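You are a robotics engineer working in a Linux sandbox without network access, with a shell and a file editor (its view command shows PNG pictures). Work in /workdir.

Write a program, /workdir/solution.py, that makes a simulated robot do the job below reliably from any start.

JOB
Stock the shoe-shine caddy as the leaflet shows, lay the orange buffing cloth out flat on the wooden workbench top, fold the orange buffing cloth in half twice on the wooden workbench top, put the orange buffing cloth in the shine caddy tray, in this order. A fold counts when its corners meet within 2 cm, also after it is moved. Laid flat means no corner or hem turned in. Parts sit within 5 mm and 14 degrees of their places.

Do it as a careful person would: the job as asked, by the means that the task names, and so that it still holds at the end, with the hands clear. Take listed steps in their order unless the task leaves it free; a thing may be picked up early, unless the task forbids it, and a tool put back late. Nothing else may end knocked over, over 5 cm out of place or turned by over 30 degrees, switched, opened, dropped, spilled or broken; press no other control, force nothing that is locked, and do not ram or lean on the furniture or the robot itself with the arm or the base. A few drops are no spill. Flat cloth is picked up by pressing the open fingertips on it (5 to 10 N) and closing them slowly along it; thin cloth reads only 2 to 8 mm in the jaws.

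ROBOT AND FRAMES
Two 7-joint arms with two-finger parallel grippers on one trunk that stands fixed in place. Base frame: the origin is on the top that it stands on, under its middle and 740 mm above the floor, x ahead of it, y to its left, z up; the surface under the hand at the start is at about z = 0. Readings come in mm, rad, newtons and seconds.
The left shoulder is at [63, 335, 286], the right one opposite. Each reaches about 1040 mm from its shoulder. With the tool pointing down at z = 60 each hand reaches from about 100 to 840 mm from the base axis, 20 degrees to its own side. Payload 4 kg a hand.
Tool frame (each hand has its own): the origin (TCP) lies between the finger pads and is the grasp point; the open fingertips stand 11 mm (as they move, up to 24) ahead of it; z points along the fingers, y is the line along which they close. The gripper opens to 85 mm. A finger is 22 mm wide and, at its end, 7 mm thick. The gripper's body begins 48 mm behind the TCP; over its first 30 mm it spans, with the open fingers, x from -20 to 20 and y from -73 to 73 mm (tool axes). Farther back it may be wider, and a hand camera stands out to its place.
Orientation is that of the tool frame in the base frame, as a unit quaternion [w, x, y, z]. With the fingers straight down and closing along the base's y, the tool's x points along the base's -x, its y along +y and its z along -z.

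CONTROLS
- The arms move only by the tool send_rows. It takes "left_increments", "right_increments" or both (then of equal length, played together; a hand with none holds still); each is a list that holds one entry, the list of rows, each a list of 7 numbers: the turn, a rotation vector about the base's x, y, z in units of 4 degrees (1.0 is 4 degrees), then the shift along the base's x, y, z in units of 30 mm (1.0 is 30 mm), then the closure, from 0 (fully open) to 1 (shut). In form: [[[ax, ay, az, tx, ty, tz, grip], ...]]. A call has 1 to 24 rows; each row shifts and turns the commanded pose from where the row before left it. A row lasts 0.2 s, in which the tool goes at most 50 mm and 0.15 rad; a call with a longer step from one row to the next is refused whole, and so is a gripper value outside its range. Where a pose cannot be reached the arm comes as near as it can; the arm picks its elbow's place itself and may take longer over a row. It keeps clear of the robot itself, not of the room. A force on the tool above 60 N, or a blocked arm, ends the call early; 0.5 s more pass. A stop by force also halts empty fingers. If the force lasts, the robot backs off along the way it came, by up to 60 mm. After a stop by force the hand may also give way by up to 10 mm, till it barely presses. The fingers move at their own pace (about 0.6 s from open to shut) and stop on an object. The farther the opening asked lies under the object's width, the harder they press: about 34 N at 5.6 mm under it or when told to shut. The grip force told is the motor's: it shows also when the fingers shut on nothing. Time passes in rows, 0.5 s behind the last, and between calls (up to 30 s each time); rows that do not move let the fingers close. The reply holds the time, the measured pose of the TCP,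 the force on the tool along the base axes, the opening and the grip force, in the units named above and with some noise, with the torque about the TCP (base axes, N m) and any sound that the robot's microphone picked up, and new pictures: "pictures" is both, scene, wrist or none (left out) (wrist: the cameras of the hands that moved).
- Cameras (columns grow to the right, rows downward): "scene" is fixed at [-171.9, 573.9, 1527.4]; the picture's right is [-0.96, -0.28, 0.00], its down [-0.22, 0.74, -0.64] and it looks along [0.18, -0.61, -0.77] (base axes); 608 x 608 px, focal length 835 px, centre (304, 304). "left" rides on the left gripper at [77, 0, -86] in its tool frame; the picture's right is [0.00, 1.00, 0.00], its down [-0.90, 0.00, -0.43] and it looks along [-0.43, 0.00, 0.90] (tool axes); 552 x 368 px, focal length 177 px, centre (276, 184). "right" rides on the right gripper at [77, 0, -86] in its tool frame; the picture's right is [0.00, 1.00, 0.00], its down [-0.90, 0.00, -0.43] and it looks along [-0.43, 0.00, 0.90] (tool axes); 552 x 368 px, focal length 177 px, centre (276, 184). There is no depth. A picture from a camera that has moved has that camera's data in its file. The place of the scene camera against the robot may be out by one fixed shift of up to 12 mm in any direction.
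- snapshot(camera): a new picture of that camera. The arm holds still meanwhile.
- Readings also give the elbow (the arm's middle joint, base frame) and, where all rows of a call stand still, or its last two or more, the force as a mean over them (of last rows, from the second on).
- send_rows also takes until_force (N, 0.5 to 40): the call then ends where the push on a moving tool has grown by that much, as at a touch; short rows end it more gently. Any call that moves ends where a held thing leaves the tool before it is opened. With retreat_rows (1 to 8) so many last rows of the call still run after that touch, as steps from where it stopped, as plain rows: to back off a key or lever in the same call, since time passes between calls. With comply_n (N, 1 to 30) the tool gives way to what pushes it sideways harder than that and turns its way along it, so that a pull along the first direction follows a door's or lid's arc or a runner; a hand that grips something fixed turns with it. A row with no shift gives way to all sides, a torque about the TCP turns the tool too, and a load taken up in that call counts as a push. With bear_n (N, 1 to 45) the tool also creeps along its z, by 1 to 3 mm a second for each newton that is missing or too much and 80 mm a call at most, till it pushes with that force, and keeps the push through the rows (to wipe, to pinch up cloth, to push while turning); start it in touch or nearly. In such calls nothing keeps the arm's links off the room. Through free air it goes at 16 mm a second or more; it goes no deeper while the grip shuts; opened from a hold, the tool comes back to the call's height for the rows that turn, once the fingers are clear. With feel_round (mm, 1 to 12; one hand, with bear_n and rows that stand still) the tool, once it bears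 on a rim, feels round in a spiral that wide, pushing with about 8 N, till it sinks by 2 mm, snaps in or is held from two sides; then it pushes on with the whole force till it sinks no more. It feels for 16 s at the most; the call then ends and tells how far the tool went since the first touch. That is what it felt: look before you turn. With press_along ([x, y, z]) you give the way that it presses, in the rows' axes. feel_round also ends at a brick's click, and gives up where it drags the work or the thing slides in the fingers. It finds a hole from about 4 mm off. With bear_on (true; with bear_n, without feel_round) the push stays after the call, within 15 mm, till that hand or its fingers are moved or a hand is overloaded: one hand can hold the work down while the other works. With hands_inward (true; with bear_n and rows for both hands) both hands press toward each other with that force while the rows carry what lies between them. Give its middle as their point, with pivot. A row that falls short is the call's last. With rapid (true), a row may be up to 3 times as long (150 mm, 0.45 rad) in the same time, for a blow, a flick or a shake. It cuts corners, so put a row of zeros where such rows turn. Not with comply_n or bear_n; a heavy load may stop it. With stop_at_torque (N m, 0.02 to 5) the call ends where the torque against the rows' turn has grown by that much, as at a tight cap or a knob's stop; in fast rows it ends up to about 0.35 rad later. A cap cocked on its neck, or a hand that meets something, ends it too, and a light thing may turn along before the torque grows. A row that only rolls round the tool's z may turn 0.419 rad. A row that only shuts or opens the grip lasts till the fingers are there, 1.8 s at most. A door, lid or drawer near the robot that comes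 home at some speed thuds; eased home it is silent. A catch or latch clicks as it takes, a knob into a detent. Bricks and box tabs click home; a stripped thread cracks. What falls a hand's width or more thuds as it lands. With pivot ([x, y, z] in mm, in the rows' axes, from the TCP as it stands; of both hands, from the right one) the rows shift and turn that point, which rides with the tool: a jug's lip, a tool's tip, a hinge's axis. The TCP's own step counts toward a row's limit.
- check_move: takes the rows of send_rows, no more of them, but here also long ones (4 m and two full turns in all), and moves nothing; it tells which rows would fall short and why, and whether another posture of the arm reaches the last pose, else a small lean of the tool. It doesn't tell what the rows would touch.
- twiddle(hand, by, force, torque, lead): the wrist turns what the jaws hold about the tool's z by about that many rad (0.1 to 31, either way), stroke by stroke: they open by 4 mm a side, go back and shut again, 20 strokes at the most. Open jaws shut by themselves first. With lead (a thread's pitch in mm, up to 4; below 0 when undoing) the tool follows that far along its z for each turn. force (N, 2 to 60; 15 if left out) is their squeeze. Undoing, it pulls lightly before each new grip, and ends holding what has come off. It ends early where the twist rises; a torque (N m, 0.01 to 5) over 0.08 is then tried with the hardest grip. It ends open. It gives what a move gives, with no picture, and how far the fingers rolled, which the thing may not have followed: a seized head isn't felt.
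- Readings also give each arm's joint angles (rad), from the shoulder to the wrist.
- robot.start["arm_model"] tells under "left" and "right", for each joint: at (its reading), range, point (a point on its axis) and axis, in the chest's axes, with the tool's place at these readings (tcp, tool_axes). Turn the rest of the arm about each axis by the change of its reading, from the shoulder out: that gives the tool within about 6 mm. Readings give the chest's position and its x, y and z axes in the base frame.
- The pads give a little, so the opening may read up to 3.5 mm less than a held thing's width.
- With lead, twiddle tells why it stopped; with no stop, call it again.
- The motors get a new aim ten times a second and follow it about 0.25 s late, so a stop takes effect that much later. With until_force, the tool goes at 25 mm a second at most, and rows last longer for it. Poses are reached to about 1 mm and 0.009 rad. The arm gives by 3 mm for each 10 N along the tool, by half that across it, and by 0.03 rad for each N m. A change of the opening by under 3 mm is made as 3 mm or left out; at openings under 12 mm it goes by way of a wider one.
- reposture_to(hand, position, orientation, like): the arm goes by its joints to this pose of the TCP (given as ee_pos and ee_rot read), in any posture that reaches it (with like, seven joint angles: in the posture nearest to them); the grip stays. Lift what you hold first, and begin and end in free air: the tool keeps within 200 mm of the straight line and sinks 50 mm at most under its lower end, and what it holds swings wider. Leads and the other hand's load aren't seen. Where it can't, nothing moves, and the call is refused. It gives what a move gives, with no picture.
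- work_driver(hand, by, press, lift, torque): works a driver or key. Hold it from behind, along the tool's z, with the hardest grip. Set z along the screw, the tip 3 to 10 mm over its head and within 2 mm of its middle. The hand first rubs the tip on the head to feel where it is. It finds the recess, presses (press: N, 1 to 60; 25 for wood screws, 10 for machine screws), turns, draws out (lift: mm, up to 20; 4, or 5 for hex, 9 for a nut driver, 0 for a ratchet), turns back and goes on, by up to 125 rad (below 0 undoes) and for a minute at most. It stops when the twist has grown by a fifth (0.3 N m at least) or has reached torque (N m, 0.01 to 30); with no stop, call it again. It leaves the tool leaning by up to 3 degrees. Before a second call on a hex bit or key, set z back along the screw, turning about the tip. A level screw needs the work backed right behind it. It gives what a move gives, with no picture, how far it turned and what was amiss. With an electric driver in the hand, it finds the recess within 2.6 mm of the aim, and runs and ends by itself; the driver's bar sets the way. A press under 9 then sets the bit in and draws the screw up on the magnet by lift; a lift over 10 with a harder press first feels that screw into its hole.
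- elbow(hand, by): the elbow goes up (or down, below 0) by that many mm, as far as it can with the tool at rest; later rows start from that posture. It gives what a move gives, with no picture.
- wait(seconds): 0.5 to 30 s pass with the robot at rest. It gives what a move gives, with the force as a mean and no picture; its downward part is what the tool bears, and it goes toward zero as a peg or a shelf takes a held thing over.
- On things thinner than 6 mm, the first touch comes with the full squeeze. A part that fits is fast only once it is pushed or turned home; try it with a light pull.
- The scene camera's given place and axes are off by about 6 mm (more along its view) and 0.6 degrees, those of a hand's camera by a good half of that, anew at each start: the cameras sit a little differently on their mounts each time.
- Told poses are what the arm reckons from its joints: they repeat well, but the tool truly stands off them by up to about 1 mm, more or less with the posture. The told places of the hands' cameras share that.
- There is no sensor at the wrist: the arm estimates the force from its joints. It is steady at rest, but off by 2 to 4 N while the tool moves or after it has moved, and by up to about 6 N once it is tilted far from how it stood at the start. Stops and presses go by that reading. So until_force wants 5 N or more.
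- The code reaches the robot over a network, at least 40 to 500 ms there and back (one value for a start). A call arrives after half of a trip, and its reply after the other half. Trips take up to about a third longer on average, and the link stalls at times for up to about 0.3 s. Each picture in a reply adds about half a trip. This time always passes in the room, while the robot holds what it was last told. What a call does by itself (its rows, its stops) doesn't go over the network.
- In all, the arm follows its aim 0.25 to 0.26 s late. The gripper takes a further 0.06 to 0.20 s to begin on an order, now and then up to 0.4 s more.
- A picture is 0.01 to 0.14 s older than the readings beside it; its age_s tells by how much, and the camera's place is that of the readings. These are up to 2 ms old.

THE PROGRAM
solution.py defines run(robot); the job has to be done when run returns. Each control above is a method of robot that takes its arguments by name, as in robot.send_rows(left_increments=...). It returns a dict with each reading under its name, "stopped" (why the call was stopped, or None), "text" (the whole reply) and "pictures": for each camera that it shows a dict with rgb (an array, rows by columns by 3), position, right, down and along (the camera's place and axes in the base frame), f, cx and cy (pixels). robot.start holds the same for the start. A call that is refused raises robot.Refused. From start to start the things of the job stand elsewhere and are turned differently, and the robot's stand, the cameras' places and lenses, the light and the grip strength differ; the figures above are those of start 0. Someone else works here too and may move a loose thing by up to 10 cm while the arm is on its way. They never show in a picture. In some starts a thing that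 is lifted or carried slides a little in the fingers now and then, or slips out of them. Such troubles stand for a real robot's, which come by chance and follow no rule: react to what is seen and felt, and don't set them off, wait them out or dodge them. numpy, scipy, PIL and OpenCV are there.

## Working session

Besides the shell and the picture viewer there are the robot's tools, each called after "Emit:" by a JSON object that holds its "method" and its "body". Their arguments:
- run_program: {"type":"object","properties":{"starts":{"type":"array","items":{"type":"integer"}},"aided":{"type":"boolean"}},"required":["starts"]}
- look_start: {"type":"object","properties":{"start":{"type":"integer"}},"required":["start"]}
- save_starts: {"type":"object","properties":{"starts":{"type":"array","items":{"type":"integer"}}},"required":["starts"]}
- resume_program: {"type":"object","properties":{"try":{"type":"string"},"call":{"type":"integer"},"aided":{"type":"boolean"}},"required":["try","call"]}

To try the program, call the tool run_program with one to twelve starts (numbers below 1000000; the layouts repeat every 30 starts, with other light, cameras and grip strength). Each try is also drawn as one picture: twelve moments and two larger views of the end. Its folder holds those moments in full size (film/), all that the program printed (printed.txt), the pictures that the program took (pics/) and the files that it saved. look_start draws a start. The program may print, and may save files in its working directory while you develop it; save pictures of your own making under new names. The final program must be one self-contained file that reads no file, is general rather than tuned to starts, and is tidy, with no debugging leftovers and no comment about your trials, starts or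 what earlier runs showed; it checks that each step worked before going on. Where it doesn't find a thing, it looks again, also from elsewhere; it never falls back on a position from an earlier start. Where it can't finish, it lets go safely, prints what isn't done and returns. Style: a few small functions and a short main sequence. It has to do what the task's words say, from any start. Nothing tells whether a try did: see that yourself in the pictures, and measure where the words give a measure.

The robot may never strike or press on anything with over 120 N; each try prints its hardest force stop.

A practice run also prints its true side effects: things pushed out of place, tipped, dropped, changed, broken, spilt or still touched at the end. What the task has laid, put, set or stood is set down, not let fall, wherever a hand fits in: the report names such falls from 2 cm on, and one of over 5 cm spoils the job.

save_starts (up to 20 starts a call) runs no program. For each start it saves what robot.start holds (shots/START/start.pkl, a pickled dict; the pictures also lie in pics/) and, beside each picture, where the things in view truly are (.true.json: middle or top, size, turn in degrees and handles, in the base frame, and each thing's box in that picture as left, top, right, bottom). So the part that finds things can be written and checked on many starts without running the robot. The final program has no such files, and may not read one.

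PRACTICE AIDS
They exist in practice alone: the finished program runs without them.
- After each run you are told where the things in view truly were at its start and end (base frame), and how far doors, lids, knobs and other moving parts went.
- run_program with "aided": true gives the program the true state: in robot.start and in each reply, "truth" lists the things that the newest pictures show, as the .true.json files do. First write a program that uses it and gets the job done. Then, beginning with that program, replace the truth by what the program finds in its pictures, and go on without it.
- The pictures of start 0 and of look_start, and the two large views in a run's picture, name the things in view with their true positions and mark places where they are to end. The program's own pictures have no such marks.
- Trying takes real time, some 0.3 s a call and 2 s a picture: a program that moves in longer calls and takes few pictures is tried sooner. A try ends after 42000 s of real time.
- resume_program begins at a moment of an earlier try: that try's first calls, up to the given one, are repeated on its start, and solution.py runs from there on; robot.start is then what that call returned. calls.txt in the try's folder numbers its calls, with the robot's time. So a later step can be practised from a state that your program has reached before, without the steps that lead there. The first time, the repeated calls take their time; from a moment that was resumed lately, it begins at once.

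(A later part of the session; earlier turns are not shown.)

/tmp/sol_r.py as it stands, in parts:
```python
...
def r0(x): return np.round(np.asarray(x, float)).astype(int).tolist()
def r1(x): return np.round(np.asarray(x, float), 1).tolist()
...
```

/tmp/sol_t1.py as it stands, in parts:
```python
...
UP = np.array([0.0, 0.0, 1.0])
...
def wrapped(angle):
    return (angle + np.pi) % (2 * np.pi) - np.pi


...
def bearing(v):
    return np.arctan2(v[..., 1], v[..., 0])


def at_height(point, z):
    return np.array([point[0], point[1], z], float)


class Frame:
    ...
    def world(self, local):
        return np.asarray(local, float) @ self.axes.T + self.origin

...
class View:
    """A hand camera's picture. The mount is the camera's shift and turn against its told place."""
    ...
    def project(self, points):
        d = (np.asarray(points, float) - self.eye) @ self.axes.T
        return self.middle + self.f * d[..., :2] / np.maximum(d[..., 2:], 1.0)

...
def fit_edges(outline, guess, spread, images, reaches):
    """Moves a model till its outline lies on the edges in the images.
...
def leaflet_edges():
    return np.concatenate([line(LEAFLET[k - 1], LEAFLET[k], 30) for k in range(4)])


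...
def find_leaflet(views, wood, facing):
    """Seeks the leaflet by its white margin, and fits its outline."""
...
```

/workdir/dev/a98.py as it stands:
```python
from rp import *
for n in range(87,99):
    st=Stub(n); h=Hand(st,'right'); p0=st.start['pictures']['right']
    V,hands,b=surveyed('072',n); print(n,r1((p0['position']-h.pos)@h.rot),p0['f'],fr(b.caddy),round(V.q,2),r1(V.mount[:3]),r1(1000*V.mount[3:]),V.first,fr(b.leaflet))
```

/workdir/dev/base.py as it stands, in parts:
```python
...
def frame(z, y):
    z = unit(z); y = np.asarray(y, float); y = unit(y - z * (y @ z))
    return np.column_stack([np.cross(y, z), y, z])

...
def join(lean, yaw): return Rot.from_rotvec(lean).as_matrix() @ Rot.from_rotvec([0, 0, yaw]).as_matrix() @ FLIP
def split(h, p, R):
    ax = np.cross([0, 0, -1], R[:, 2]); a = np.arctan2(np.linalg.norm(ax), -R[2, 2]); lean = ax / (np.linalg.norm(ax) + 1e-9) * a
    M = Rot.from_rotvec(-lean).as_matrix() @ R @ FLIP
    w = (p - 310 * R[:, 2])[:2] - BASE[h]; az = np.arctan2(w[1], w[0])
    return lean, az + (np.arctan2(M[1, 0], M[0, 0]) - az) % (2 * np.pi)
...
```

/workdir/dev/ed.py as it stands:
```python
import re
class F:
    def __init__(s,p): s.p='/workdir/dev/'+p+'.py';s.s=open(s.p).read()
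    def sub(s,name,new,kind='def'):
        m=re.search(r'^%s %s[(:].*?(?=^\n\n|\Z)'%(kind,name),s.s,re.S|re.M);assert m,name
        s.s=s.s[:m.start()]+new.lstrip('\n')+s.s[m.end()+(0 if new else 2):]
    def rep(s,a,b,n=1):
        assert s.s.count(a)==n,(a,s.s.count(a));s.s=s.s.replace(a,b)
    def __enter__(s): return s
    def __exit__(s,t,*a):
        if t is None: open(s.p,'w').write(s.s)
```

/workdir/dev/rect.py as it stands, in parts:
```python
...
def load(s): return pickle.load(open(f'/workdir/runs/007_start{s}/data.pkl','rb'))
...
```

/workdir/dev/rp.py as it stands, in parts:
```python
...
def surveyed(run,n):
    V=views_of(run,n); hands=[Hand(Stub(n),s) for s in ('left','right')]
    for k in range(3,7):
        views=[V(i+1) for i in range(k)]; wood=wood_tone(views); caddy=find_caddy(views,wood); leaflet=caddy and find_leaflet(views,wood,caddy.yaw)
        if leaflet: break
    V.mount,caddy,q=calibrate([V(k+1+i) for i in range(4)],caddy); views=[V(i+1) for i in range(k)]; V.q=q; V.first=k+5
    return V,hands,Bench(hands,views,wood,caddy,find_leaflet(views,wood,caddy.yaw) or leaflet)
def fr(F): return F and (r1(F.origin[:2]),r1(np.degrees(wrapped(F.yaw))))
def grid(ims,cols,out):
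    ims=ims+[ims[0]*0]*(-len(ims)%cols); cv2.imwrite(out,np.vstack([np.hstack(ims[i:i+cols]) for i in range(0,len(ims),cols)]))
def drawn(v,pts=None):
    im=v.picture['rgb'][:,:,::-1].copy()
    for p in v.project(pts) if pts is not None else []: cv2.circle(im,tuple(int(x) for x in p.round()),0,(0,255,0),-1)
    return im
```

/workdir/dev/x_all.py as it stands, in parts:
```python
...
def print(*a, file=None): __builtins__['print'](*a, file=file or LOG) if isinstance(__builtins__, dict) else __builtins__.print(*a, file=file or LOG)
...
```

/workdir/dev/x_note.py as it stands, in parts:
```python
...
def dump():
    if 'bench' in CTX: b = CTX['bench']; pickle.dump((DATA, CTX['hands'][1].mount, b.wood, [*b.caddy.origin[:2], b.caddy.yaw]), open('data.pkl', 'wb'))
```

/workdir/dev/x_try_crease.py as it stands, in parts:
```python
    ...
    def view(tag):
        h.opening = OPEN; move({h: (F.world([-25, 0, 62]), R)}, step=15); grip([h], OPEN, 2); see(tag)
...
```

View /tmp/a.png

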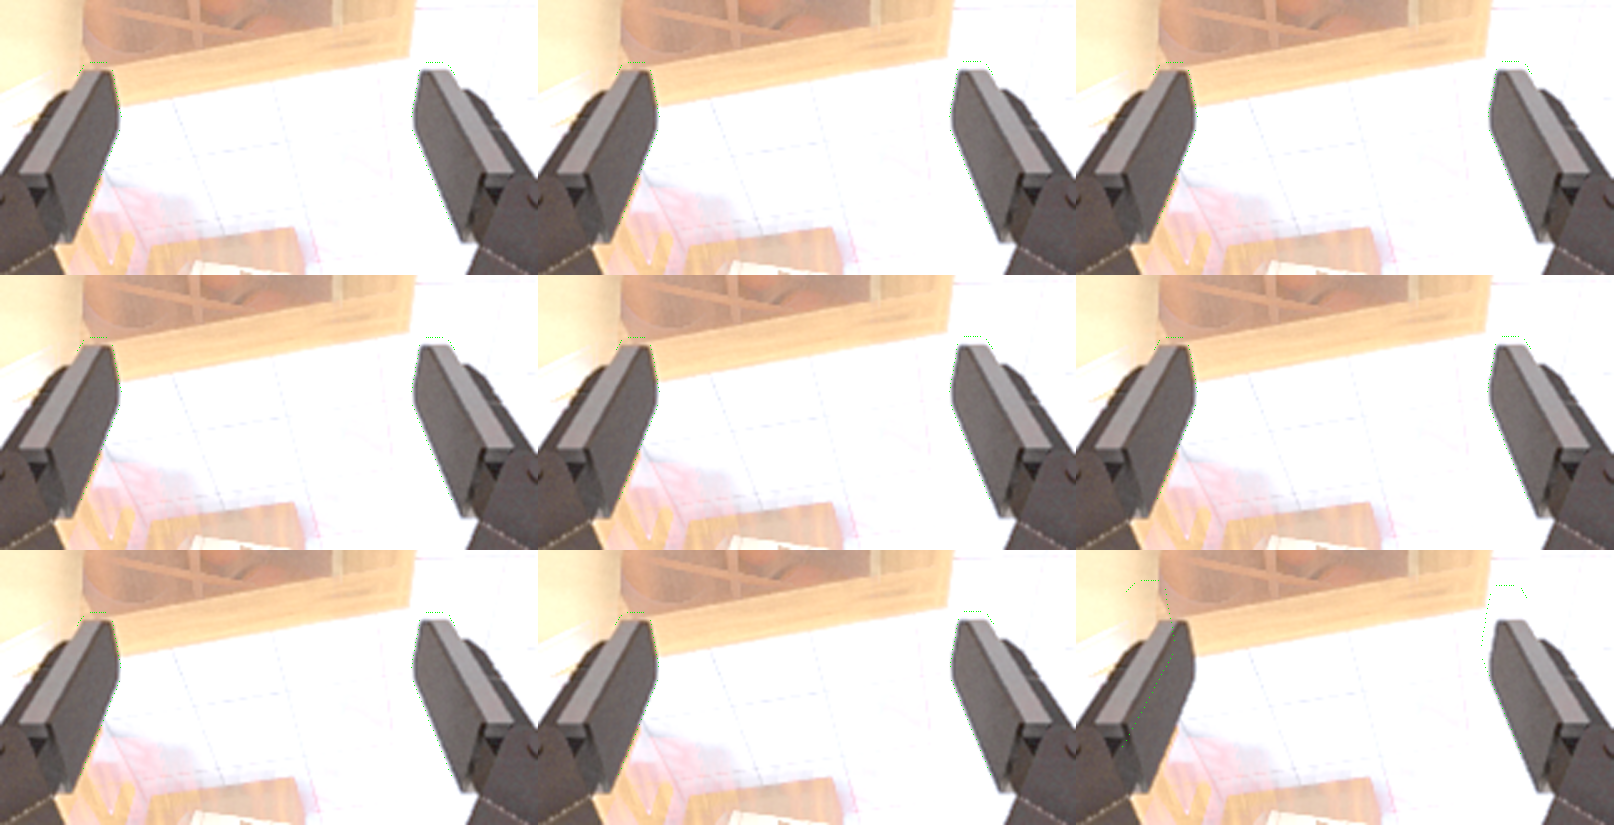

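```bash
cd /workdir/dev; python3 - <<'EOF'
from ed import F
with F('p3_find') as f:
    f.rep("""    shifted = max((fit_edges(fingers_drawn, guess, [5, 5, 5], [lit], (6, 4, 3, 2, 2))
                   for guess in product((-4, 4), (-4, 4), (0,))), key=lambda fit: fit[1])[0]
    x, quality = fit_edges(all_drawn, [*shifted, 0, 0, 0, *caddy.origin[:2], caddy.yaw], [3, 3, 3, 0.008, 0.008, 0.008, 6, 6, 0.03],
                           [view.edges for view in views] + [lit], (7, 5, 4, 3, 3, 2, 2, 1.5))
""","""    def fit_from(guess):
        shifted = fit_edges(fingers_drawn, guess, [5, 5, 5], [lit], (6, 4, 3, 2, 2))[0]
        return fit_edges(all_drawn, [*shifted, 0, 0, 0, *caddy.origin[:2], caddy.yaw], [3, 3, 3, 0.008, 0.008, 0.008, 6, 6, 0.03],
                         [view.edges for view in views] + [lit], (7, 5, 4, 3, 3, 2, 2, 1.5))

    x, quality = max(map(fit_from, product((-4, 0, 4), (-4, 0, 4), (-3, 3))), key=lambda fit: fit[1])
""")
EOF
python3 a98.py; cat > b01.py <<'EOF'
from rp import *
for n in range(87,98):
    if n==89: continue
    V,hands,b=surveyed('072',n); L0=b.leaflet; print(n,'home',fr(L0),'park',r0(b.frame.world([170,345,0]))); ims=[]
    c=[l.split() for l in open(f'/workdir/runs/072_start{n}/calls.txt') if l[0].isdigit()]; sn=[i for i,x in enumerate(c) if x[3]=='snapshot']
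    for k in list(range(40,min(100,len(V)-14)))+list(range(len(V)-14,len(V)+1)):
        v=V(k)
        if abs(v.pos[2]-400)<1.5 and abs(wrapped(bearing(-v.rot[:,0])-b.frame.yaw+np.pi/2))<.6:
            L=find_leaflet([v],b.wood,b.frame.yaw); print('   ',k,c[sn[k-1]][1],''.join(x[3][0] for x in c[sn[k-2]+1:sn[k-1]]),fr(L)); ims.append(drawn(v,L.world(leaflet_edges()[:,0]) if L else None))
    if n in (88,92): grid([drawn(V(k),L0.world(leaflet_edges()[:,0])) for k in (1,2,3)]+ims[:1]+ims[-2:],3,f'/tmp/a{n}.png')
EOF
python3 b01.py
```

```text
87 [76.7, 0.5, -86.4] 176.6 ([145.8, -534.6], -90.0) 0.82 [-2.1, -2.1, 1.0] [2.5, 4.3, -3.6] 8 ([432.4, -345.0], -90.5)
88 [77.1, 0.4, -85.8] 176.6 ([145.1, -534.8], -90.1) 0.84 [-1.3, -4.7, 1.3] [0.9, 0.5, 1.2] 8 ([481.3, -422.8], -108.1)
89 [77.1, 0.8, -86.1] 176.6 ([410.5, -558.1], -44.9) 0.85 [-0.3, -3.2, -5.0] [0.5, 5.2, -4.2] 8 ([518.8, -206.9], -59.2)
90 [76.7, 0.5, -86.0] 176.6 ([144.7, -534.9], -90.1) 0.86 [-0.4, 2.8, -0.3] [1.4, 2.2, 0.2] 8 ([478.5, -377.0], -105.0)
91 [76.7, 0.6, -86.1] 176.6 ([145.1, -534.6], -90.1) 0.87 [-1.8, 0.2, -5.5] [1.4, 1.4, 0.6] 8 ([499.1, -373.9], -94.6)
92 [76.9, 0.6, -86.2] 176.6 ([410.1, -558.4], -45.0) 0.88 [4.6, 0.2, -4.9] [-1.5, -2.7, -0.6] 8 ([513.9, -210.3], -30.1)
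93 [76.7, 0.4, -86.1] 176.6 ([145.3, -534.9], -89.9) 0.86 [1.5, 3.0, 1.0] [-3.9, 5.1, 2.6] 8 ([440.8, -396.8], -89.7)
94 [76.8, 0.6, -86.2] 176.6 ([145.3, -535.2], -90.0) 0.84 [-0.9, -0.3, -4.1] [-1.4, -1.3, -1.5] 8 ([485.9, -370.5], -102.0)
95 [76.5, 0.4, -86.3] 176.6 ([145.6, -534.9], -90.0) 0.78 [1.5, 0.0, 4.6] [2.1, -0.0, 1.9] 8 ([489.9, -363.4], -78.7)
96 [76.7, 0.2, -86.1] 176.6 ([410.0, -557.8], -44.9) 0.87 [-1.3, -0.3, 4.8] [1.4, -3.9, 0.5] 8 ([521.4, -227.1], -40.9)
97 [76.9, 0.3, -86.0] 176.6 ([145.3, -534.0], -89.9) 0.84 [2.3, -0.2, 7.1] [-4.6, 0.5, 0.7] 8 ([456.2, -443.8], -93.4)
98 [76.8, 0.6, -85.9] 176.6 ([144.7, -534.0], -90.2) 0.75 [-1.1, 1.3, 2.8] [-7.7, -2.1, -2.3] 8 ([425.1, -290.4], -90.0)
87 home ([432.4, -345.0], -90.5) park [491, -705, 0]
    54 468.6 ssrs ([431.3, -344.6], -91.2)
    55 502.5 srscsssssssssrs ([483.3, -697.8], -92.5)
    140 2557.0 srs ([483.3, -697.9], -92.4)
    141 2588.6 srscsssssssssrs None
    142 2595.7 srs ([479.8, -638.5], -91.2)
    143 2628.6 srscsssssssssrs None
    144 2635.6 srs ([478.3, -622.4], -91.0)
    145 2668.0 srscsssssssssrs None
    146 2674.8 srs ([478.6, -619.4], -90.5)
    147 2707.0 srscsssssssssrs None
    148 2713.8 srs ([474.9, -595.1], -90.7)
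    149 2747.8 srscsssssssssrs ([438.6, -350.7], -89.3)
88 home ([481.3, -422.8], -108.1) park [490, -706, 0]
    51 452.5 ssrs ([480.1, -421.4], -108.5)
    52 485.7 srscsssssssssrs ([443.8, -678.5], -99.5)
    53 514.9 srscsssssssssrs ([471.7, -700.4], -103.5)
    83 1208.5 srs ([471.3, -700.5], -103.4)
    84 1240.8 srscsssssssssrs None
    85 1247.2 srs ([479.0, -661.3], -102.4)
    86 1281.6 srscsssssssssrs None
    87 1288.7 srs ([480.5, -655.6], -102.2)
    88 1323.2 srscsssssssssrs None
    89 1329.8 srs ([483.2, -646.4], -102.1)
    90 1364.8 srscsssssssssrs ([503.2, -541.2], -99.4)
    91 1399.0 srscsssssssssrs ([505.7, -509.2], -99.2)
90 home ([478.5, -377.0], -105.0) park [490, -705, 0]
    61 479.7 ssrs ([477.4, -375.6], -105.1)
    62 508.1 srscsssssssssrs ([447.8, -678.0], -98.3)
    251 5673.7 srs ([439.2, -675.7], -96.8)
    252 5704.1 srscsssssssssrs ([490.5, -387.5], -101.8)
91 home ([499.1, -373.9], -94.6) park [490, -705, 0]
    63 485.9 ssrs ([497.4, -373.7], -94.8)
    64 514.8 srscsssssssssrs ([480.1, -696.6], -92.8)
    177 3480.3 srs ([452.7, -687.3], -85.6)
    178 3511.9 srscsssssssssrs ([503.9, -382.2], -92.6)
92 home ([513.9, -210.3], -30.1) park [774, -435, 0]
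    57 519.3 ssrs ([512.3, -211.6], -31.0)
    58 550.5 srscsssssssssrs ([773.8, -432.5], -44.3)
    118 2144.1 srs ([773.7, -433.1], -44.4)
    119 2172.5 srscsssssssssrs ([755.3, -402.2], -39.4)
    120 2204.8 srscsssssssssrs ([700.8, -367.0], -41.2)
    121 2232.6 srscsssssssssrs ([686.3, -347.2], -43.1)
    122 2260.7 srscsssssssssrs ([642.9, -317.8], -37.7)
    123 2289.8 srscsssssssssrs ([650.9, -327.7], -39.2)
93 home ([440.8, -396.8], -89.7) park [490, -705, 0]
    51 417.8 ssrs ([439.8, -396.3], -90.1)
    52 448.7 srscsssssssssrs ([479.3, -694.7], -92.7)
    154 3379.9 srs ([478.9, -695.1], -92.6)
    155 3410.1 srscsssssssssrs ([482.2, -412.8], -79.7)
    156 3457.4 rsrscssssssssrsrs ([450.5, -397.7], -78.7)
94 home ([485.9, -370.5], -102.0) park [490, -705, 0]
    59 482.6 ssrs ([484.4, -369.4], -102.3)
    60 514.2 srscsssssssssrs ([453.4, -682.5], -97.8)
    110 1779.7 srs ([452.7, -682.3], -98.5)
    111 1811.6 srscsssssssssrs ([511.7, -389.0], -93.1)
    112 1856.0 rsrscssssssssrsrs ([504.3, -380.0], -92.5)
    113 1899.8 rsrscssssssssrsrs ([496.4, -373.9], -91.9)
95 home ([489.9, -363.4], -78.7) park [491, -705, 0]
    51 438.1 ssrs ([488.4, -363.2], -79.4)
    52 469.8 srscsssssssssrs ([498.1, -676.4], -88.6)
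    92 1552.6 srs ([498.3, -676.4], -88.5)
    93 1583.7 srscsssssssssrs ([492.6, -366.8], -78.0)
96 home ([521.4, -227.1], -40.9) park [774, -433, 0]
    51 446.5 ssrs ([519.7, -228.3], -41.7)
    52 479.2 srscsssssssssrs ([762.9, -434.9], -47.7)
    120 2867.9 srs ([763.1, -435.2], -47.7)
    121 2900.2 srscsssssssssrs ([526.8, -228.4], -40.9)
97 home ([456.2, -443.8], -93.4) park [491, -703, 0]
    65 524.0 ssrs ([455.1, -442.9], -93.6)
    66 551.5 srscsssssssssrs ([467.0, -691.4], -96.8)
    201 4120.5 srs ([467.1, -691.5], -96.7)
    202 4147.7 srscsssssssssrs ([476.3, -590.8], -92.5)
    203 4175.6 srscsssssssssrs ([464.6, -450.8], -91.7)
```

View /tmp/a88.png

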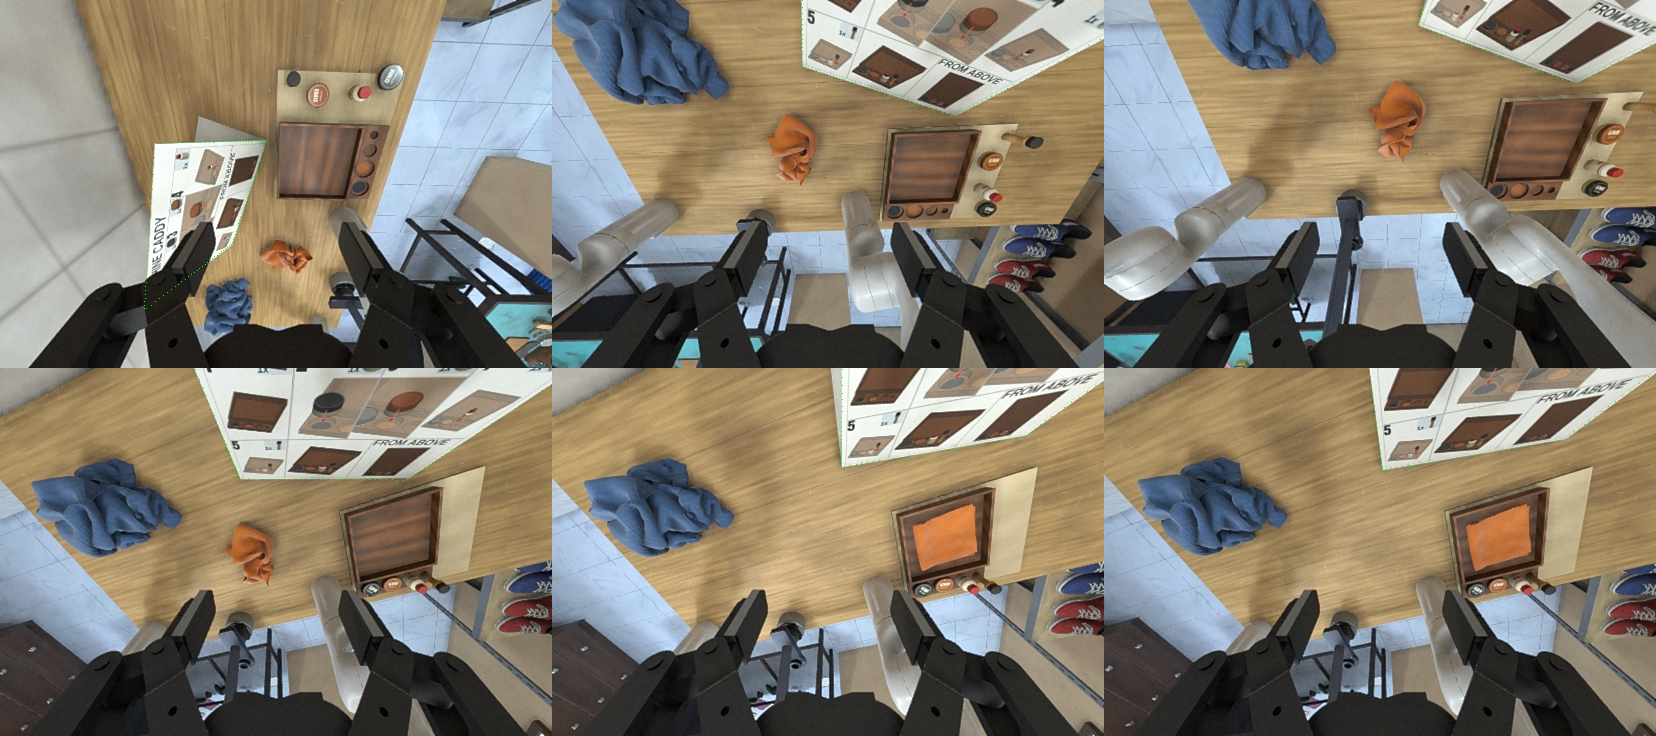

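```bash
cd /workdir/runs; python3 - <<'EOF'
import glob,re
for R in ('060','071','072'):
    o=[]
    for d in sorted(glob.glob(f'{R}_start*')):
        s=''.join({'send_rows':'m','snapshot':'S','check_move':'c','reposture_to':'R'}.get(l.split()[3],'?') for l in open(d+'/calls.txt') if l[0].isdigit())
        m=[x.start() for x in re.finditer('mRmcm{7,10}R(mR)?mS',s)]; o.append(f"{d[-2:]}:{sum(i<len(s)-130 for i in m)}+{sum(i>=len(s)-130 for i in m)}")
    print(R,*o)
EOF
for d in 058_start*; do echo $d; grep -E "slide_leaflet|^# *leaflet" $d/moves.txt | grep -E -A1 "bear_n|^# *leaflet" | grep -v "^--" | grep -v "swing\|stand_by" | sed -E "s/ q\[.*//; s/slide_leaflet<[a-z_]*//; s/\{.*\}/BEAR/" | cut -c1-100 | tail -8; done | head -90
```

```text
060 63:1+4 64:1+2 65:1+1 66:1+2 67:1+1 68:2+3 69:1+1 70:2+2 71:1+1 72:2+3 73:1+1 74:1+1
071 75:1+3 76:4+1 77:2+5 78:1+2 79:2+2 80:1+1 81:1+4 82:2+3 83:2+2 84:2+3 85:1+1 86:2+4
072 87:1+5 88:2+5 89:0+0 90:1+1 91:1+1 92:1+5 93:1+2 94:1+3 95:1+1 96:1+1 97:1+2 98:0+0
058_start35
# leaflet 424 seen (489, -363, -80) expected (492, -363, -79) true [492, -365] -79.0
223 427.1 travel<slide_leaflet send   r[321.1, -274.8, 400.1] F[-1, 0, 1] g64.4
228 437.3  send BEAR  r[493.4, -156.4, 23.5] F[-2, -2, 13] g63.3
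229 441.9  send   r[531.2, -500.4, 23.3] F[0, 4, 14] g63.6
# leaflet 454 seen (492, -702, -90) expected (490, -705, -90) true [494, -703] -89.0
058_start37
255 587.7 travel<slide_leaflet send   r[340.5, -584.2, 400.8] F[-1, 0, -1] g64.3
260 600.0  send BEAR  r[512.4, -279.6, 24.4] F[-2, 2, 16] g61.6
261 602.0  send  STOP r[517.1, -309.9, 25.0] F[-2, 2, 4] g59.5
# leaflet 617 seen (463, -507, -94) expected (490, -705, -90) true [467, -507] -94.0
271 620.8 travel<slide_leaflet send   r[339.8, -584.9, 400.1] F[-1, 0, -1] g64.0
276 632.9  send BEAR  r[518.0, -308.1, 23.6] F[-4, 1, 16] g63.2
277 636.1  send   r[532.2, -499.5, 23.4] F[-2, 7, 12] g64.0
# leaflet 652 seen (478, -695, -95) expected (490, -705, -90) true [481, -696] -94.0
058_start43
875 2073.8 travel<slide_leaflet send   l[337.0, 169.9, 429.3] F[0, -1, 0] g64.0
880 2091.2  send BEAR  l[520.5, -277.6, 24.0] F[-1, 4, 14] g62.5
881 2092.9  send  STOP l[516.8, -243.4, 23.2] F[1, -2, 0] g67.1
# leaflet 2115 seen (492, -449, -85) expected (460, -345, -93) true [494, -450] -85.0
893 2120.9 travel<slide_leaflet send   l[337.1, 169.9, 429.9] F[-1, -1, 1] g64.5
898 2138.4  send BEAR  l[518.1, -247.6, 25.9] F[0, 4, 13] g55.2
899 2140.3  send   l[509.5, -148.2, 23.5] F[1, -5, 9] g64.9
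# leaflet 2162 seen (475, -349, -88) expected (460, -345, -93) true [478, -351] -88.0
058_start44
# leaflet 547 seen (491, -368, -85) expected (493, -368, -85) true [494, -370] -85.0
274 549.6 travel<slide_leaflet send   r[333.0, -262.4, 400.2] F[-1, 1, 0] g64.3
279 560.4  send BEAR  r[514.2, -162.7, 24.2] F[-6, -2, 14] g61.6
280 564.9  send   r[531.7, -499.8, 23.9] F[-1, 6, 13] g61.9
# leaflet 578 seen (495, -701, -90) expected (490, -704, -90) true [498, -703] -89.0
058_start45
# leaflet 2742 seen (491, -695, -91) expected (443, -334, -86) true [491, -694] -91.0
1104 2745.3 travel<slide_leaflet send   r[297.1, -403.6, 399.7] F[1, 1, 0] g64.4
1109 2757.2  send BEAR  r[537.2, -494.1, 22.4] F[1, 2, 10] g67.2
1110 2762.3  send   r[467.3, -133.3, 20.5] F[0, -2, 10] g64.8
# leaflet 2777 seen (476, -404, -79) expected (443, -334, -86) true [478, -404] -79.0
1120 2780.0 travel<slide_leaflet send   r[284.7, -224.8, 399.8] F[2, 1, 1] g64.4
1125 2790.8  send BEAR  r[556.4, -595.0, 23.2] F[-2, 1, 15] g64.4
1126 2792.6  send  STOP r[538.3, -560.1, 23.2] F[2, 0, 5] g65.2
058_start46
790 1995.3 travel<slide_leaflet send   r[298.1, -382.8, 400.0] F[0, -1, -1] g64.0
795 2006.5  send BEAR  r[527.2, -453.1, 23.7] F[-3, 2, 14] g62.4
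796 2010.5  send  STOP r[534.9, -222.4, 22.3] F[-2, 1, 1] g64.5
# leaflet 2026 seen (477, -425, -95) expected (457, -354, -102) true [478, -427] -95.0
807 2033.5 travel<slide_leaflet send   l[337.0, 170.1, 429.6] F[-1, -1, -3] g64.5
812 2050.8  send BEAR  l[537.3, -229.9, 23.7] F[-1, 1, 11] g62.9
813 2052.6  send   l[514.0, -161.3, 23.7] F[3, -8, 9] g62.4
# leaflet 2076 seen (461, -359, -93) expected (457, -354, -95) true [463, -362] -93.0
058_start47
251 557.0 travel<slide_leaflet send   r[337.5, -172.9, 399.1] F[-1, 1, 0] g64.0
256 570.1  send BEAR  r[539.0, -121.8, 23.3] F[-2, 0, 11] g66.0
257 575.6  send   r[531.9, -499.1, 23.7] F[-2, 7, 12] g62.4
# leaflet 590 seen (439, -673, -97) expected (491, -705, -90) true [440, -675] -97.0
267 593.4 travel<slide_leaflet send   r[340.9, -585.4, 399.9] F[0, 0, -1] g64.0
272 604.5  send BEAR  r[507.8, -476.9, 24.5] F[-2, 2, 13] g60.0
273 606.7  send   r[554.3, -509.6, 23.8] F[-4, 4, 13] g62.8
# leaflet 623 seen (468, -699, -100) expected (491, -705, -97) true [470, -702] -100.0
058_start48
305 593.9 travel<slide_leaflet send   r[345.9, -199.8, 400.0] F[0, 0, -1] g64.4
310 606.0  send BEAR  r[549.3, -157.6, 23.3] F[-1, -1, 14] g66.0
311 607.1  send  STOP r[548.2, -160.3, 24.1] F[1, 2, -1] g65.2
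# leaflet 622 seen (468, -350, -101) expected (489, -706, -90) true [470, -350] -101.0
321 624.7 travel<slide_leaflet send   r[340.3, -586.0, 401.3] F[1, 2, 0] g64.0
326 635.7  send BEAR  r[548.2, -159.4, 24.3] F[0, 0, 12] g62.4
327 640.4  send   r[531.7, -500.1, 23.8] F[0, 7, 12] g62.8
# leaflet 654 seen (468, -693, -96) expected (489, -706, -90) true [471, -695] -96.0
058_start52
212 402.9 travel<slide_leaflet send   r[242.3, -165.7, 399.8] F[1, 3, 0] g64.4
217 412.0  send BEAR  r[594.3, -294.3, 24.6] F[-2, 0, 14] g62.3
218 413.8  send   r[680.7, -355.5, 25.0] F[-5, 5, 14] g61.9
# leaflet 429 seen (514, -220, -50) expected (519, -232, -49) true [518, -220] -49.0
228 431.4 travel<slide_leaflet send   r[327.4, -238.6, 400.0] F[1, 1, 0] g64.1
233 440.9  send BEAR  r[416.2, -39.0, 24.8] F[-2, 0, 13] g61.6
234 445.3  send   r[661.2, -262.4, 25.0] F[-5, 5, 9] g61.6
# leaflet 459 seen (741, -447, -53) expected (775, -436, -45) true [745, -445] -52.0
058_start54
832 2034.5 travel<slide_leaflet send   r[567.3, -447.5, 400.5] F[0, 2, 0] g64.3
837 2044.2  send BEAR  r[657.5, -260.4, 23.8] F[-3, 2, 14] g61.9
838 2049.2  send   r[379.8, -9.2, 23.7] F[6, -3, 18] g61.9
# leaflet 2062 seen (488, -184, -47) expected (484, -183, -47) true [491, -183] -47.0
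848 2064.8 travel<slide_leaflet send   r[292.4, -196.3, 400.2] F[1, 3, 0] g64.3
853 2074.1  send BEAR  r[655.2, -304.1, 23.3] F[-2, 1, 13] g65.2
854 2075.6  send   r[639.4, -293.2, 24.1] F[2, -3, 14] g61.6
# leaflet 2087 seen (476, -172, -47) expected (470, -169, -47) true [479, -171] -47.0
058_start59
233 512.8 travel<slide_leaflet send   r[328.4, -179.8, 400.2] F[0, -1, 0] g64.3
238 524.5  send BEAR  r[452.2, -12.0, 22.0] F[0, -2, 12] g68.8
239 529.2  send   r[658.9, -259.8, 23.6] F[-3, 4, 11] g62.8
# leaflet 543 seen (725, -449, -55) expected (774, -433, -45) true [728, -449] -55.0
249 546.2 travel<slide_leaflet send   r[582.3, -454.2, 400.0] F[0, 0, 0] g64.3
```

```bash
cd /workdir/runs; grep -h -B2 -E "slide_leaflet.*STOP" 05[78]_start*/moves.txt | cut -c1-230 | grep -v "^--" | sed -E "s/ q\[.*//" | head -50; grep -h "left the\|leaves\|slipped\|no longer" 05[78]_start*/log.txt | sed -E 's/[0-9.]+//g' | sort | uniq -c
```

```text
219 466.1 slide_leaflet<run send {'bear_n': 13}  r[573.5, -189.5, 24.4] F[1, -2, 14] g61.9
#   ! 468.2 stopped in row 3 (right hand): the held thing left the tool; the commanded pose is now the measured one
220 468.2 slide_leaflet<run send  STOP r[567.7, -227.8, 24.5] F[-1, -1, -2] g62.4
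193 458.6 slide_leaflet<run send {'bear_n': 13}  r[555.2, -174.9, 22.9] F[-2, -2, 13] g66.8
#   ! 461.7 stopped in row 9 (right hand): the held thing left the tool; the commanded pose is now the measured one
194 461.7 slide_leaflet<run send  STOP r[546.6, -320.4, 23.2] F[-1, 0, 3] g64.8
209 491.8 slide_leaflet<run send {'bear_n': 13}  r[545.3, -316.9, 23.1] F[-1, 0, 13] g66.4
#   ! 496.0 stopped in row 11 (right hand): the held thing left the tool; the commanded pose is now the measured one
210 496.0 slide_leaflet<run send  STOP r[533.6, -498.0, 24.1] F[0, -1, -1] g64.3
579 1624.0 slide_leaflet<run send {'bear_n': 13}  r[523.5, -490.5, 23.2] F[-3, 0, 14] g61.9
#   ! 1626.0 stopped in row 3 (right hand): the held thing left the tool; the commanded pose is now the measured one
580 1626.0 slide_leaflet<run send  STOP r[529.0, -455.1, 23.0] F[1, 0, 2] g64.8
228 533.0 slide_leaflet<run send {'bear_n': 13}  r[507.4, -244.7, 24.1] F[-3, 2, 16] g62.4
#   ! 534.6 stopped in row 2 (right hand): the held thing left the tool; the commanded pose is now the measured one
229 534.6 slide_leaflet<run send  STOP r[508.4, -258.3, 24.9] F[-3, 2, 2] g59.2
244 567.3 slide_leaflet<run send {'bear_n': 13}  r[508.9, -258.9, 23.4] F[-5, 0, 18] g64.3
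#   ! 569.2 stopped in row 2 (right hand): the held thing left the tool; the commanded pose is now the measured one
245 569.2 slide_leaflet<run send  STOP r[511.6, -279.8, 23.1] F[-1, 1, 2] g67.5
260 600.0 slide_leaflet<run send {'bear_n': 13}  r[512.4, -279.6, 24.4] F[-2, 2, 16] g61.6
#   ! 602.0 stopped in row 3 (right hand): the held thing left the tool; the commanded pose is now the measured one
261 602.0 slide_leaflet<run send  STOP r[517.1, -309.9, 25.0] F[-2, 2, 4] g59.5
880 2091.2 slide_leaflet<run send {'bear_n': 13}  l[520.5, -277.6, 24.0] F[-1, 4, 14] g62.5
#   ! 2092.9 stopped in row 3 (left hand): the held thing left the tool; the commanded pose is now the measured one
881 2092.9 slide_leaflet<run send  STOP l[516.8, -243.4, 23.2] F[1, -2, 0] g67.1
242 495.8 slide_leaflet<run send {'bear_n': 13}  r[469.2, -131.0, 24.2] F[-1, 2, 16] g60.1
#   ! 497.4 stopped in row 2 (right hand): the held thing left the tool; the commanded pose is now the measured one
243 497.4 slide_leaflet<run send  STOP r[476.1, -159.0, 23.7] F[2, 4, 6] g64.0
258 525.4 slide_leaflet<run send {'bear_n': 13}  r[474.1, -157.5, 22.8] F[0, 1, 11] g65.7
#   ! 526.8 stopped in row 1 (right hand): the held thing left the tool; the commanded pose is now the measured one
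259 526.8 slide_leaflet<run send  STOP r[475.0, -167.0, 24.1] F[0, 1, 2] g60.8
274 554.6 slide_leaflet<run send {'bear_n': 13}  r[475.1, -165.6, 23.5] F[0, 3, 15] g63.6
#   ! 556.2 stopped in row 3 (right hand): the held thing left the tool; the commanded pose is now the measured one
275 556.2 slide_leaflet<run send  STOP r[481.2, -201.3, 24.1] F[0, 3, 1] g64.4
290 583.9 slide_leaflet<run send {'bear_n': 13}  r[480.2, -201.5, 24.4] F[-2, 1, 17] g60.1
#   ! 586.5 stopped in row 5 (right hand): the held thing left the tool; the commanded pose is now the measured one
291 586.5 slide_leaflet<run send  STOP r[492.3, -273.8, 24.7] F[-2, 2, 3] g60.1
1089 2718.1 slide_leaflet<run send {'bear_n': 13}  r[550.6, -494.4, 22.8] F[1, 2, 12] g65.7
#   ! 2719.4 stopped in row 1 (right hand): the held thing left the tool; the commanded pose is now the measured one
1090 2719.4 slide_leaflet<run send  STOP r[547.5, -488.3, 25.3] F[-2, 4, 6] g55.6
1125 2790.8 slide_leaflet<run send {'bear_n': 13}  r[556.4, -595.0, 23.2] F[-2, 1, 15] g64.4
#   ! 2792.6 stopped in row 3 (right hand): the held thing left the tool; the commanded pose is now the measured one
1126 2792.6 slide_leaflet<run send  STOP r[538.3, -560.1, 23.2] F[2, 0, 5] g65.2
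775 1966.1 slide_leaflet<run send {'bear_n': 13}  r[523.6, -488.5, 23.9] F[-2, 4, 14] g61.9
#   ! 1967.9 stopped in row 3 (right hand): the held thing left the tool; the commanded pose is now the measured one
776 1967.9 slide_leaflet<run send  STOP r[525.6, -449.7, 24.4] F[-1, 1, 2] g60.8
795 2006.5 slide_leaflet<run send {'bear_n': 13}  r[527.2, -453.1, 23.7] F[-3, 2, 14] g62.4
#   ! 2010.5 stopped in row 14 (right hand): the held thing left the tool; the commanded pose is now the measured one
796 2010.5 slide_leaflet<run send  STOP r[534.9, -222.4, 22.3] F[-2, 1, 1] g64.5
310 606.0 slide_leaflet<run send {'bear_n': 13}  r[549.3, -157.6, 23.3] F[-1, -1, 14] g66.0
#   ! 607.1 stopped in row 1 (right hand): the held thing left the tool; the commanded pose is now the measured one
      1   !  stopped (left hand): the held thing left the tool; the commanded pose is now the measured one
     27   !  stopped in row  (left hand): the held thing left the tool; the commanded pose is now the measured one
     57   !  stopped in row  (right hand): the held thing left the tool; the commanded pose is now the measured one
```

```bash
cd /workdir/dev; cat > b02.py <<'EOF'
from rp import *
V,hands,b=surveyed('072',98)
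c=[l.split() for l in open('/workdir/runs/072_start98/calls.txt') if l[0].isdigit()]; n=0
for x in c[:130]:
    n+=x[3]=='snapshot'
    if 140<float(x[1])<215: print(x[0],x[1],x[3][:4],(n,r0(V(n).pos),r1(V(n).rot[:,2])) if x[3]=='snapshot' else '',end=' | ')
ims=[cv2.resize(drawn(V(k))[40:300,130:430],None,fx=1.3,fy=1.3) for k in range(19,31)]; grid(ims,4,'/tmp/a.png')
EOF
python3 b02.py; ls /workdir/runs/072_start98/film
```

```text
72 141.8 send  | 73 142.0 snap (18, [35, -461, 165], [-0.0, 0.2, -1.0]) | 74 146.5 send  | 75 154.7 repo  | 76 156.3 send  | 77 156.5 snap (19, [97, -796, 165], [-0.0, 0.0, -1.0]) | 78 156.9 chec  | 79 162.1 send  | 80 162.3 snap (20, [97, -797, 165], [-0.0, -0.0, -1.0]) | 81 166.6 chec  | 82 169.1 send  | 83 169.3 chec  | 84 169.6 snap (21, [84, -817, 100], [0.2, 0.2, -1.0]) | 85 170.8 send  | 86 173.6 send  | 87 175.4 send  | 88 178.0 send  | 89 180.2 send  | 90 182.1 send  | 91 183.2 send  | 92 187.4 repo  | 93 188.3 send  | 94 188.6 snap (22, [184, -534, 381], [-0.0, -0.0, -1.0]) | 95 189.7 send  | 96 193.4 repo  | 97 194.4 send  | 98 194.6 snap (23, [185, -654, 380], [-0.0, -0.0, -1.0]) | 99 195.7 send  | 100 200.7 repo  | 101 202.2 send  | 102 202.5 snap (24, [82, -737, 165], [-0.0, -0.0, -1.0]) | 103 202.9 chec  | 104 208.0 send  | 105 208.2 snap (25, [82, -738, 166], [-0.0, 0.0, -1.0]) | 106 212.2 send  | 00_0s.png
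01_38s.png
02_77s.png
03_121s.png
04_175s.png
05_256s.png
06_390s.png
07_542s.png
08_715s.png
09_840s.png
10_984s.png
11_1100s.png
```

View /tmp/a.png

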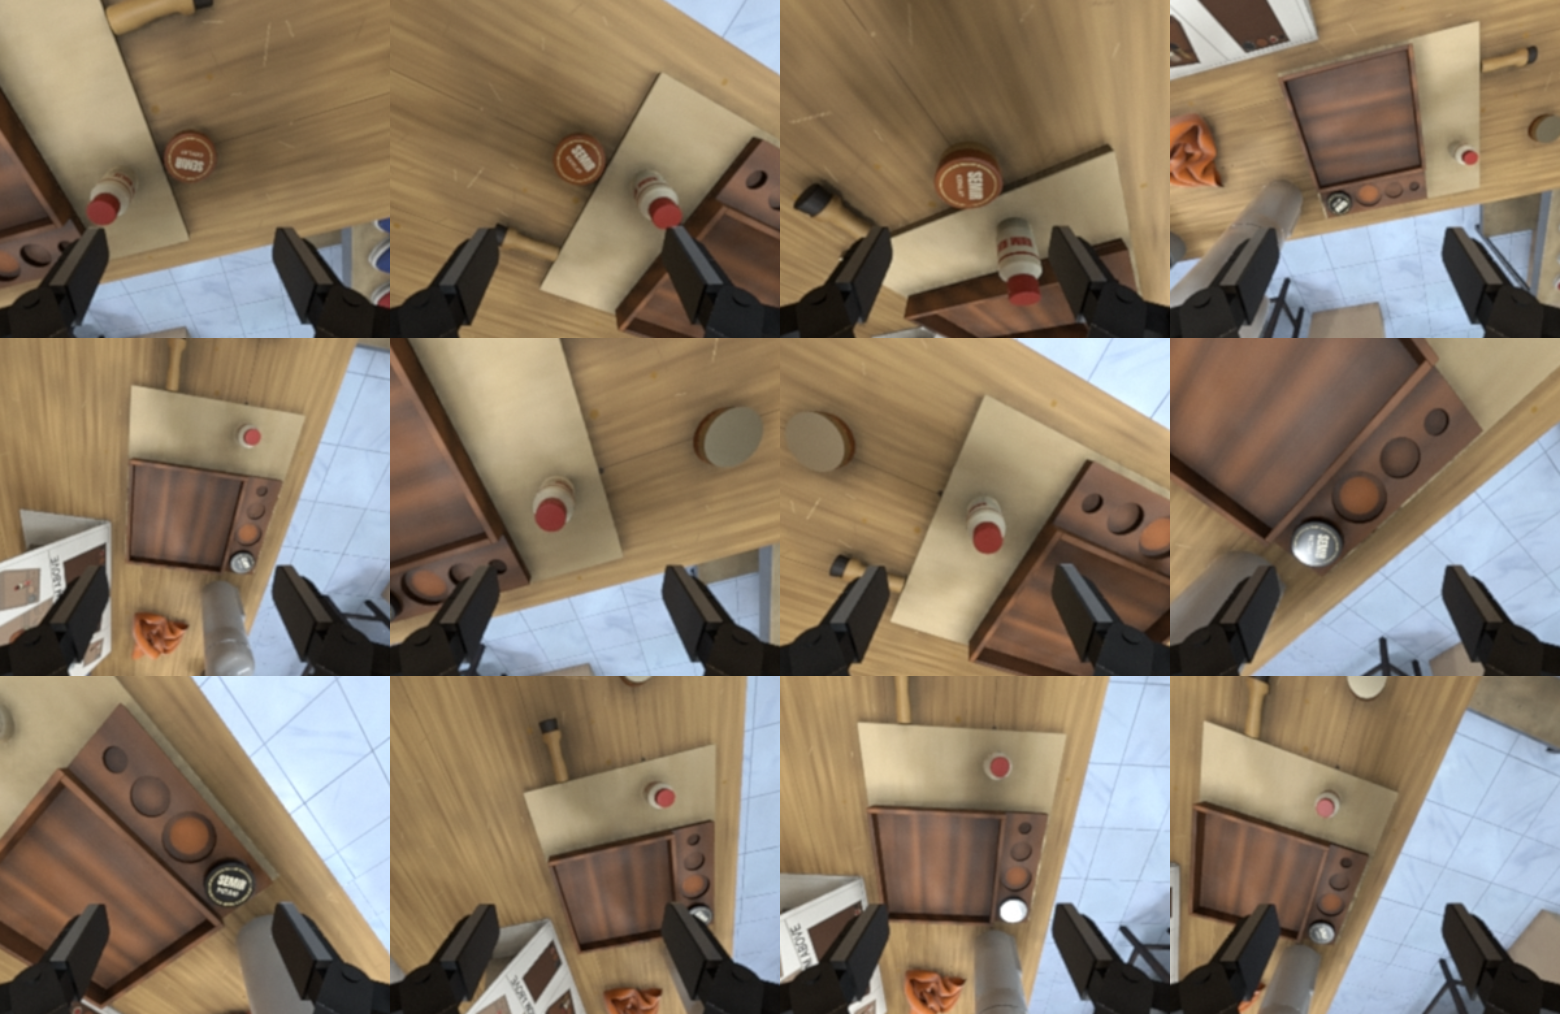

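```bash
cd /workdir/dev; cat > b03.py <<'EOF'
from rp import *
P={}
for n in (87,88,90,91,92,93,94,95,96,97):
    V,hands,b=surveyed('072',n); ks=[k for k in range(max(50,len(V)-40),len(V)+1) if -.6<V(k).rot[2,2]]
    P[n]=dict(mount=V.mount,wood=b.wood,views=[(v.picture,v.pos,v.rot) for v in map(V,ks[-6:])],ks=ks[-6:]); print(n,ks)
pickle.dump(P,open('/tmp/peek72.pkl','wb'))
EOF
python3 b03.py; cat > b04.py <<'EOF'
from rp import *
P=pickle.load(open('/tmp/peek72.pkl','rb')); ims=[]; o=int(sys.argv[1])
for n,d in P.items():
    vs=[View(*v,85,d['mount']) for v in d['views'][o:o+3]]; c=at_height(vs[2].pos+8*vs[2].rot[:,2],0)
    for v,w in zip(vs,(100,130,200)):
        x,y=v.project(c); up=v.project(c+UP)-[x,y]; a=np.degrees(np.arctan2(up[0],-up[1]))
        M=cv2.getRotationMatrix2D((float(x),float(y)),a,270/w); M[:,2]+=[135-x,90-y]
        im=cv2.warpAffine(drawn(v),M,(270,180),flags=cv2.INTER_CUBIC); cv2.putText(im,str(n),(3,15),0,.5,(255,255,255),1); ims.append(im)
grid(ims,6,'/tmp/a.png')
EOF
python3 b04.py 3
```

```text
87 [128, 129, 130, 136, 137, 138]
88 [71, 72, 73, 79, 80, 81]
90 [239, 240, 241, 247, 248, 249]
91 [161, 162, 163, 173, 174, 175]
92 [104, 105, 106, 114, 115, 116]
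93 [142, 143, 144, 150, 151, 152]
94 [98, 99, 100, 106, 107, 108]
95 [80, 81, 82, 88, 89, 90]
96 [107, 108, 109, 116, 117, 118]
97 [189, 190, 191, 197, 198, 199]
```

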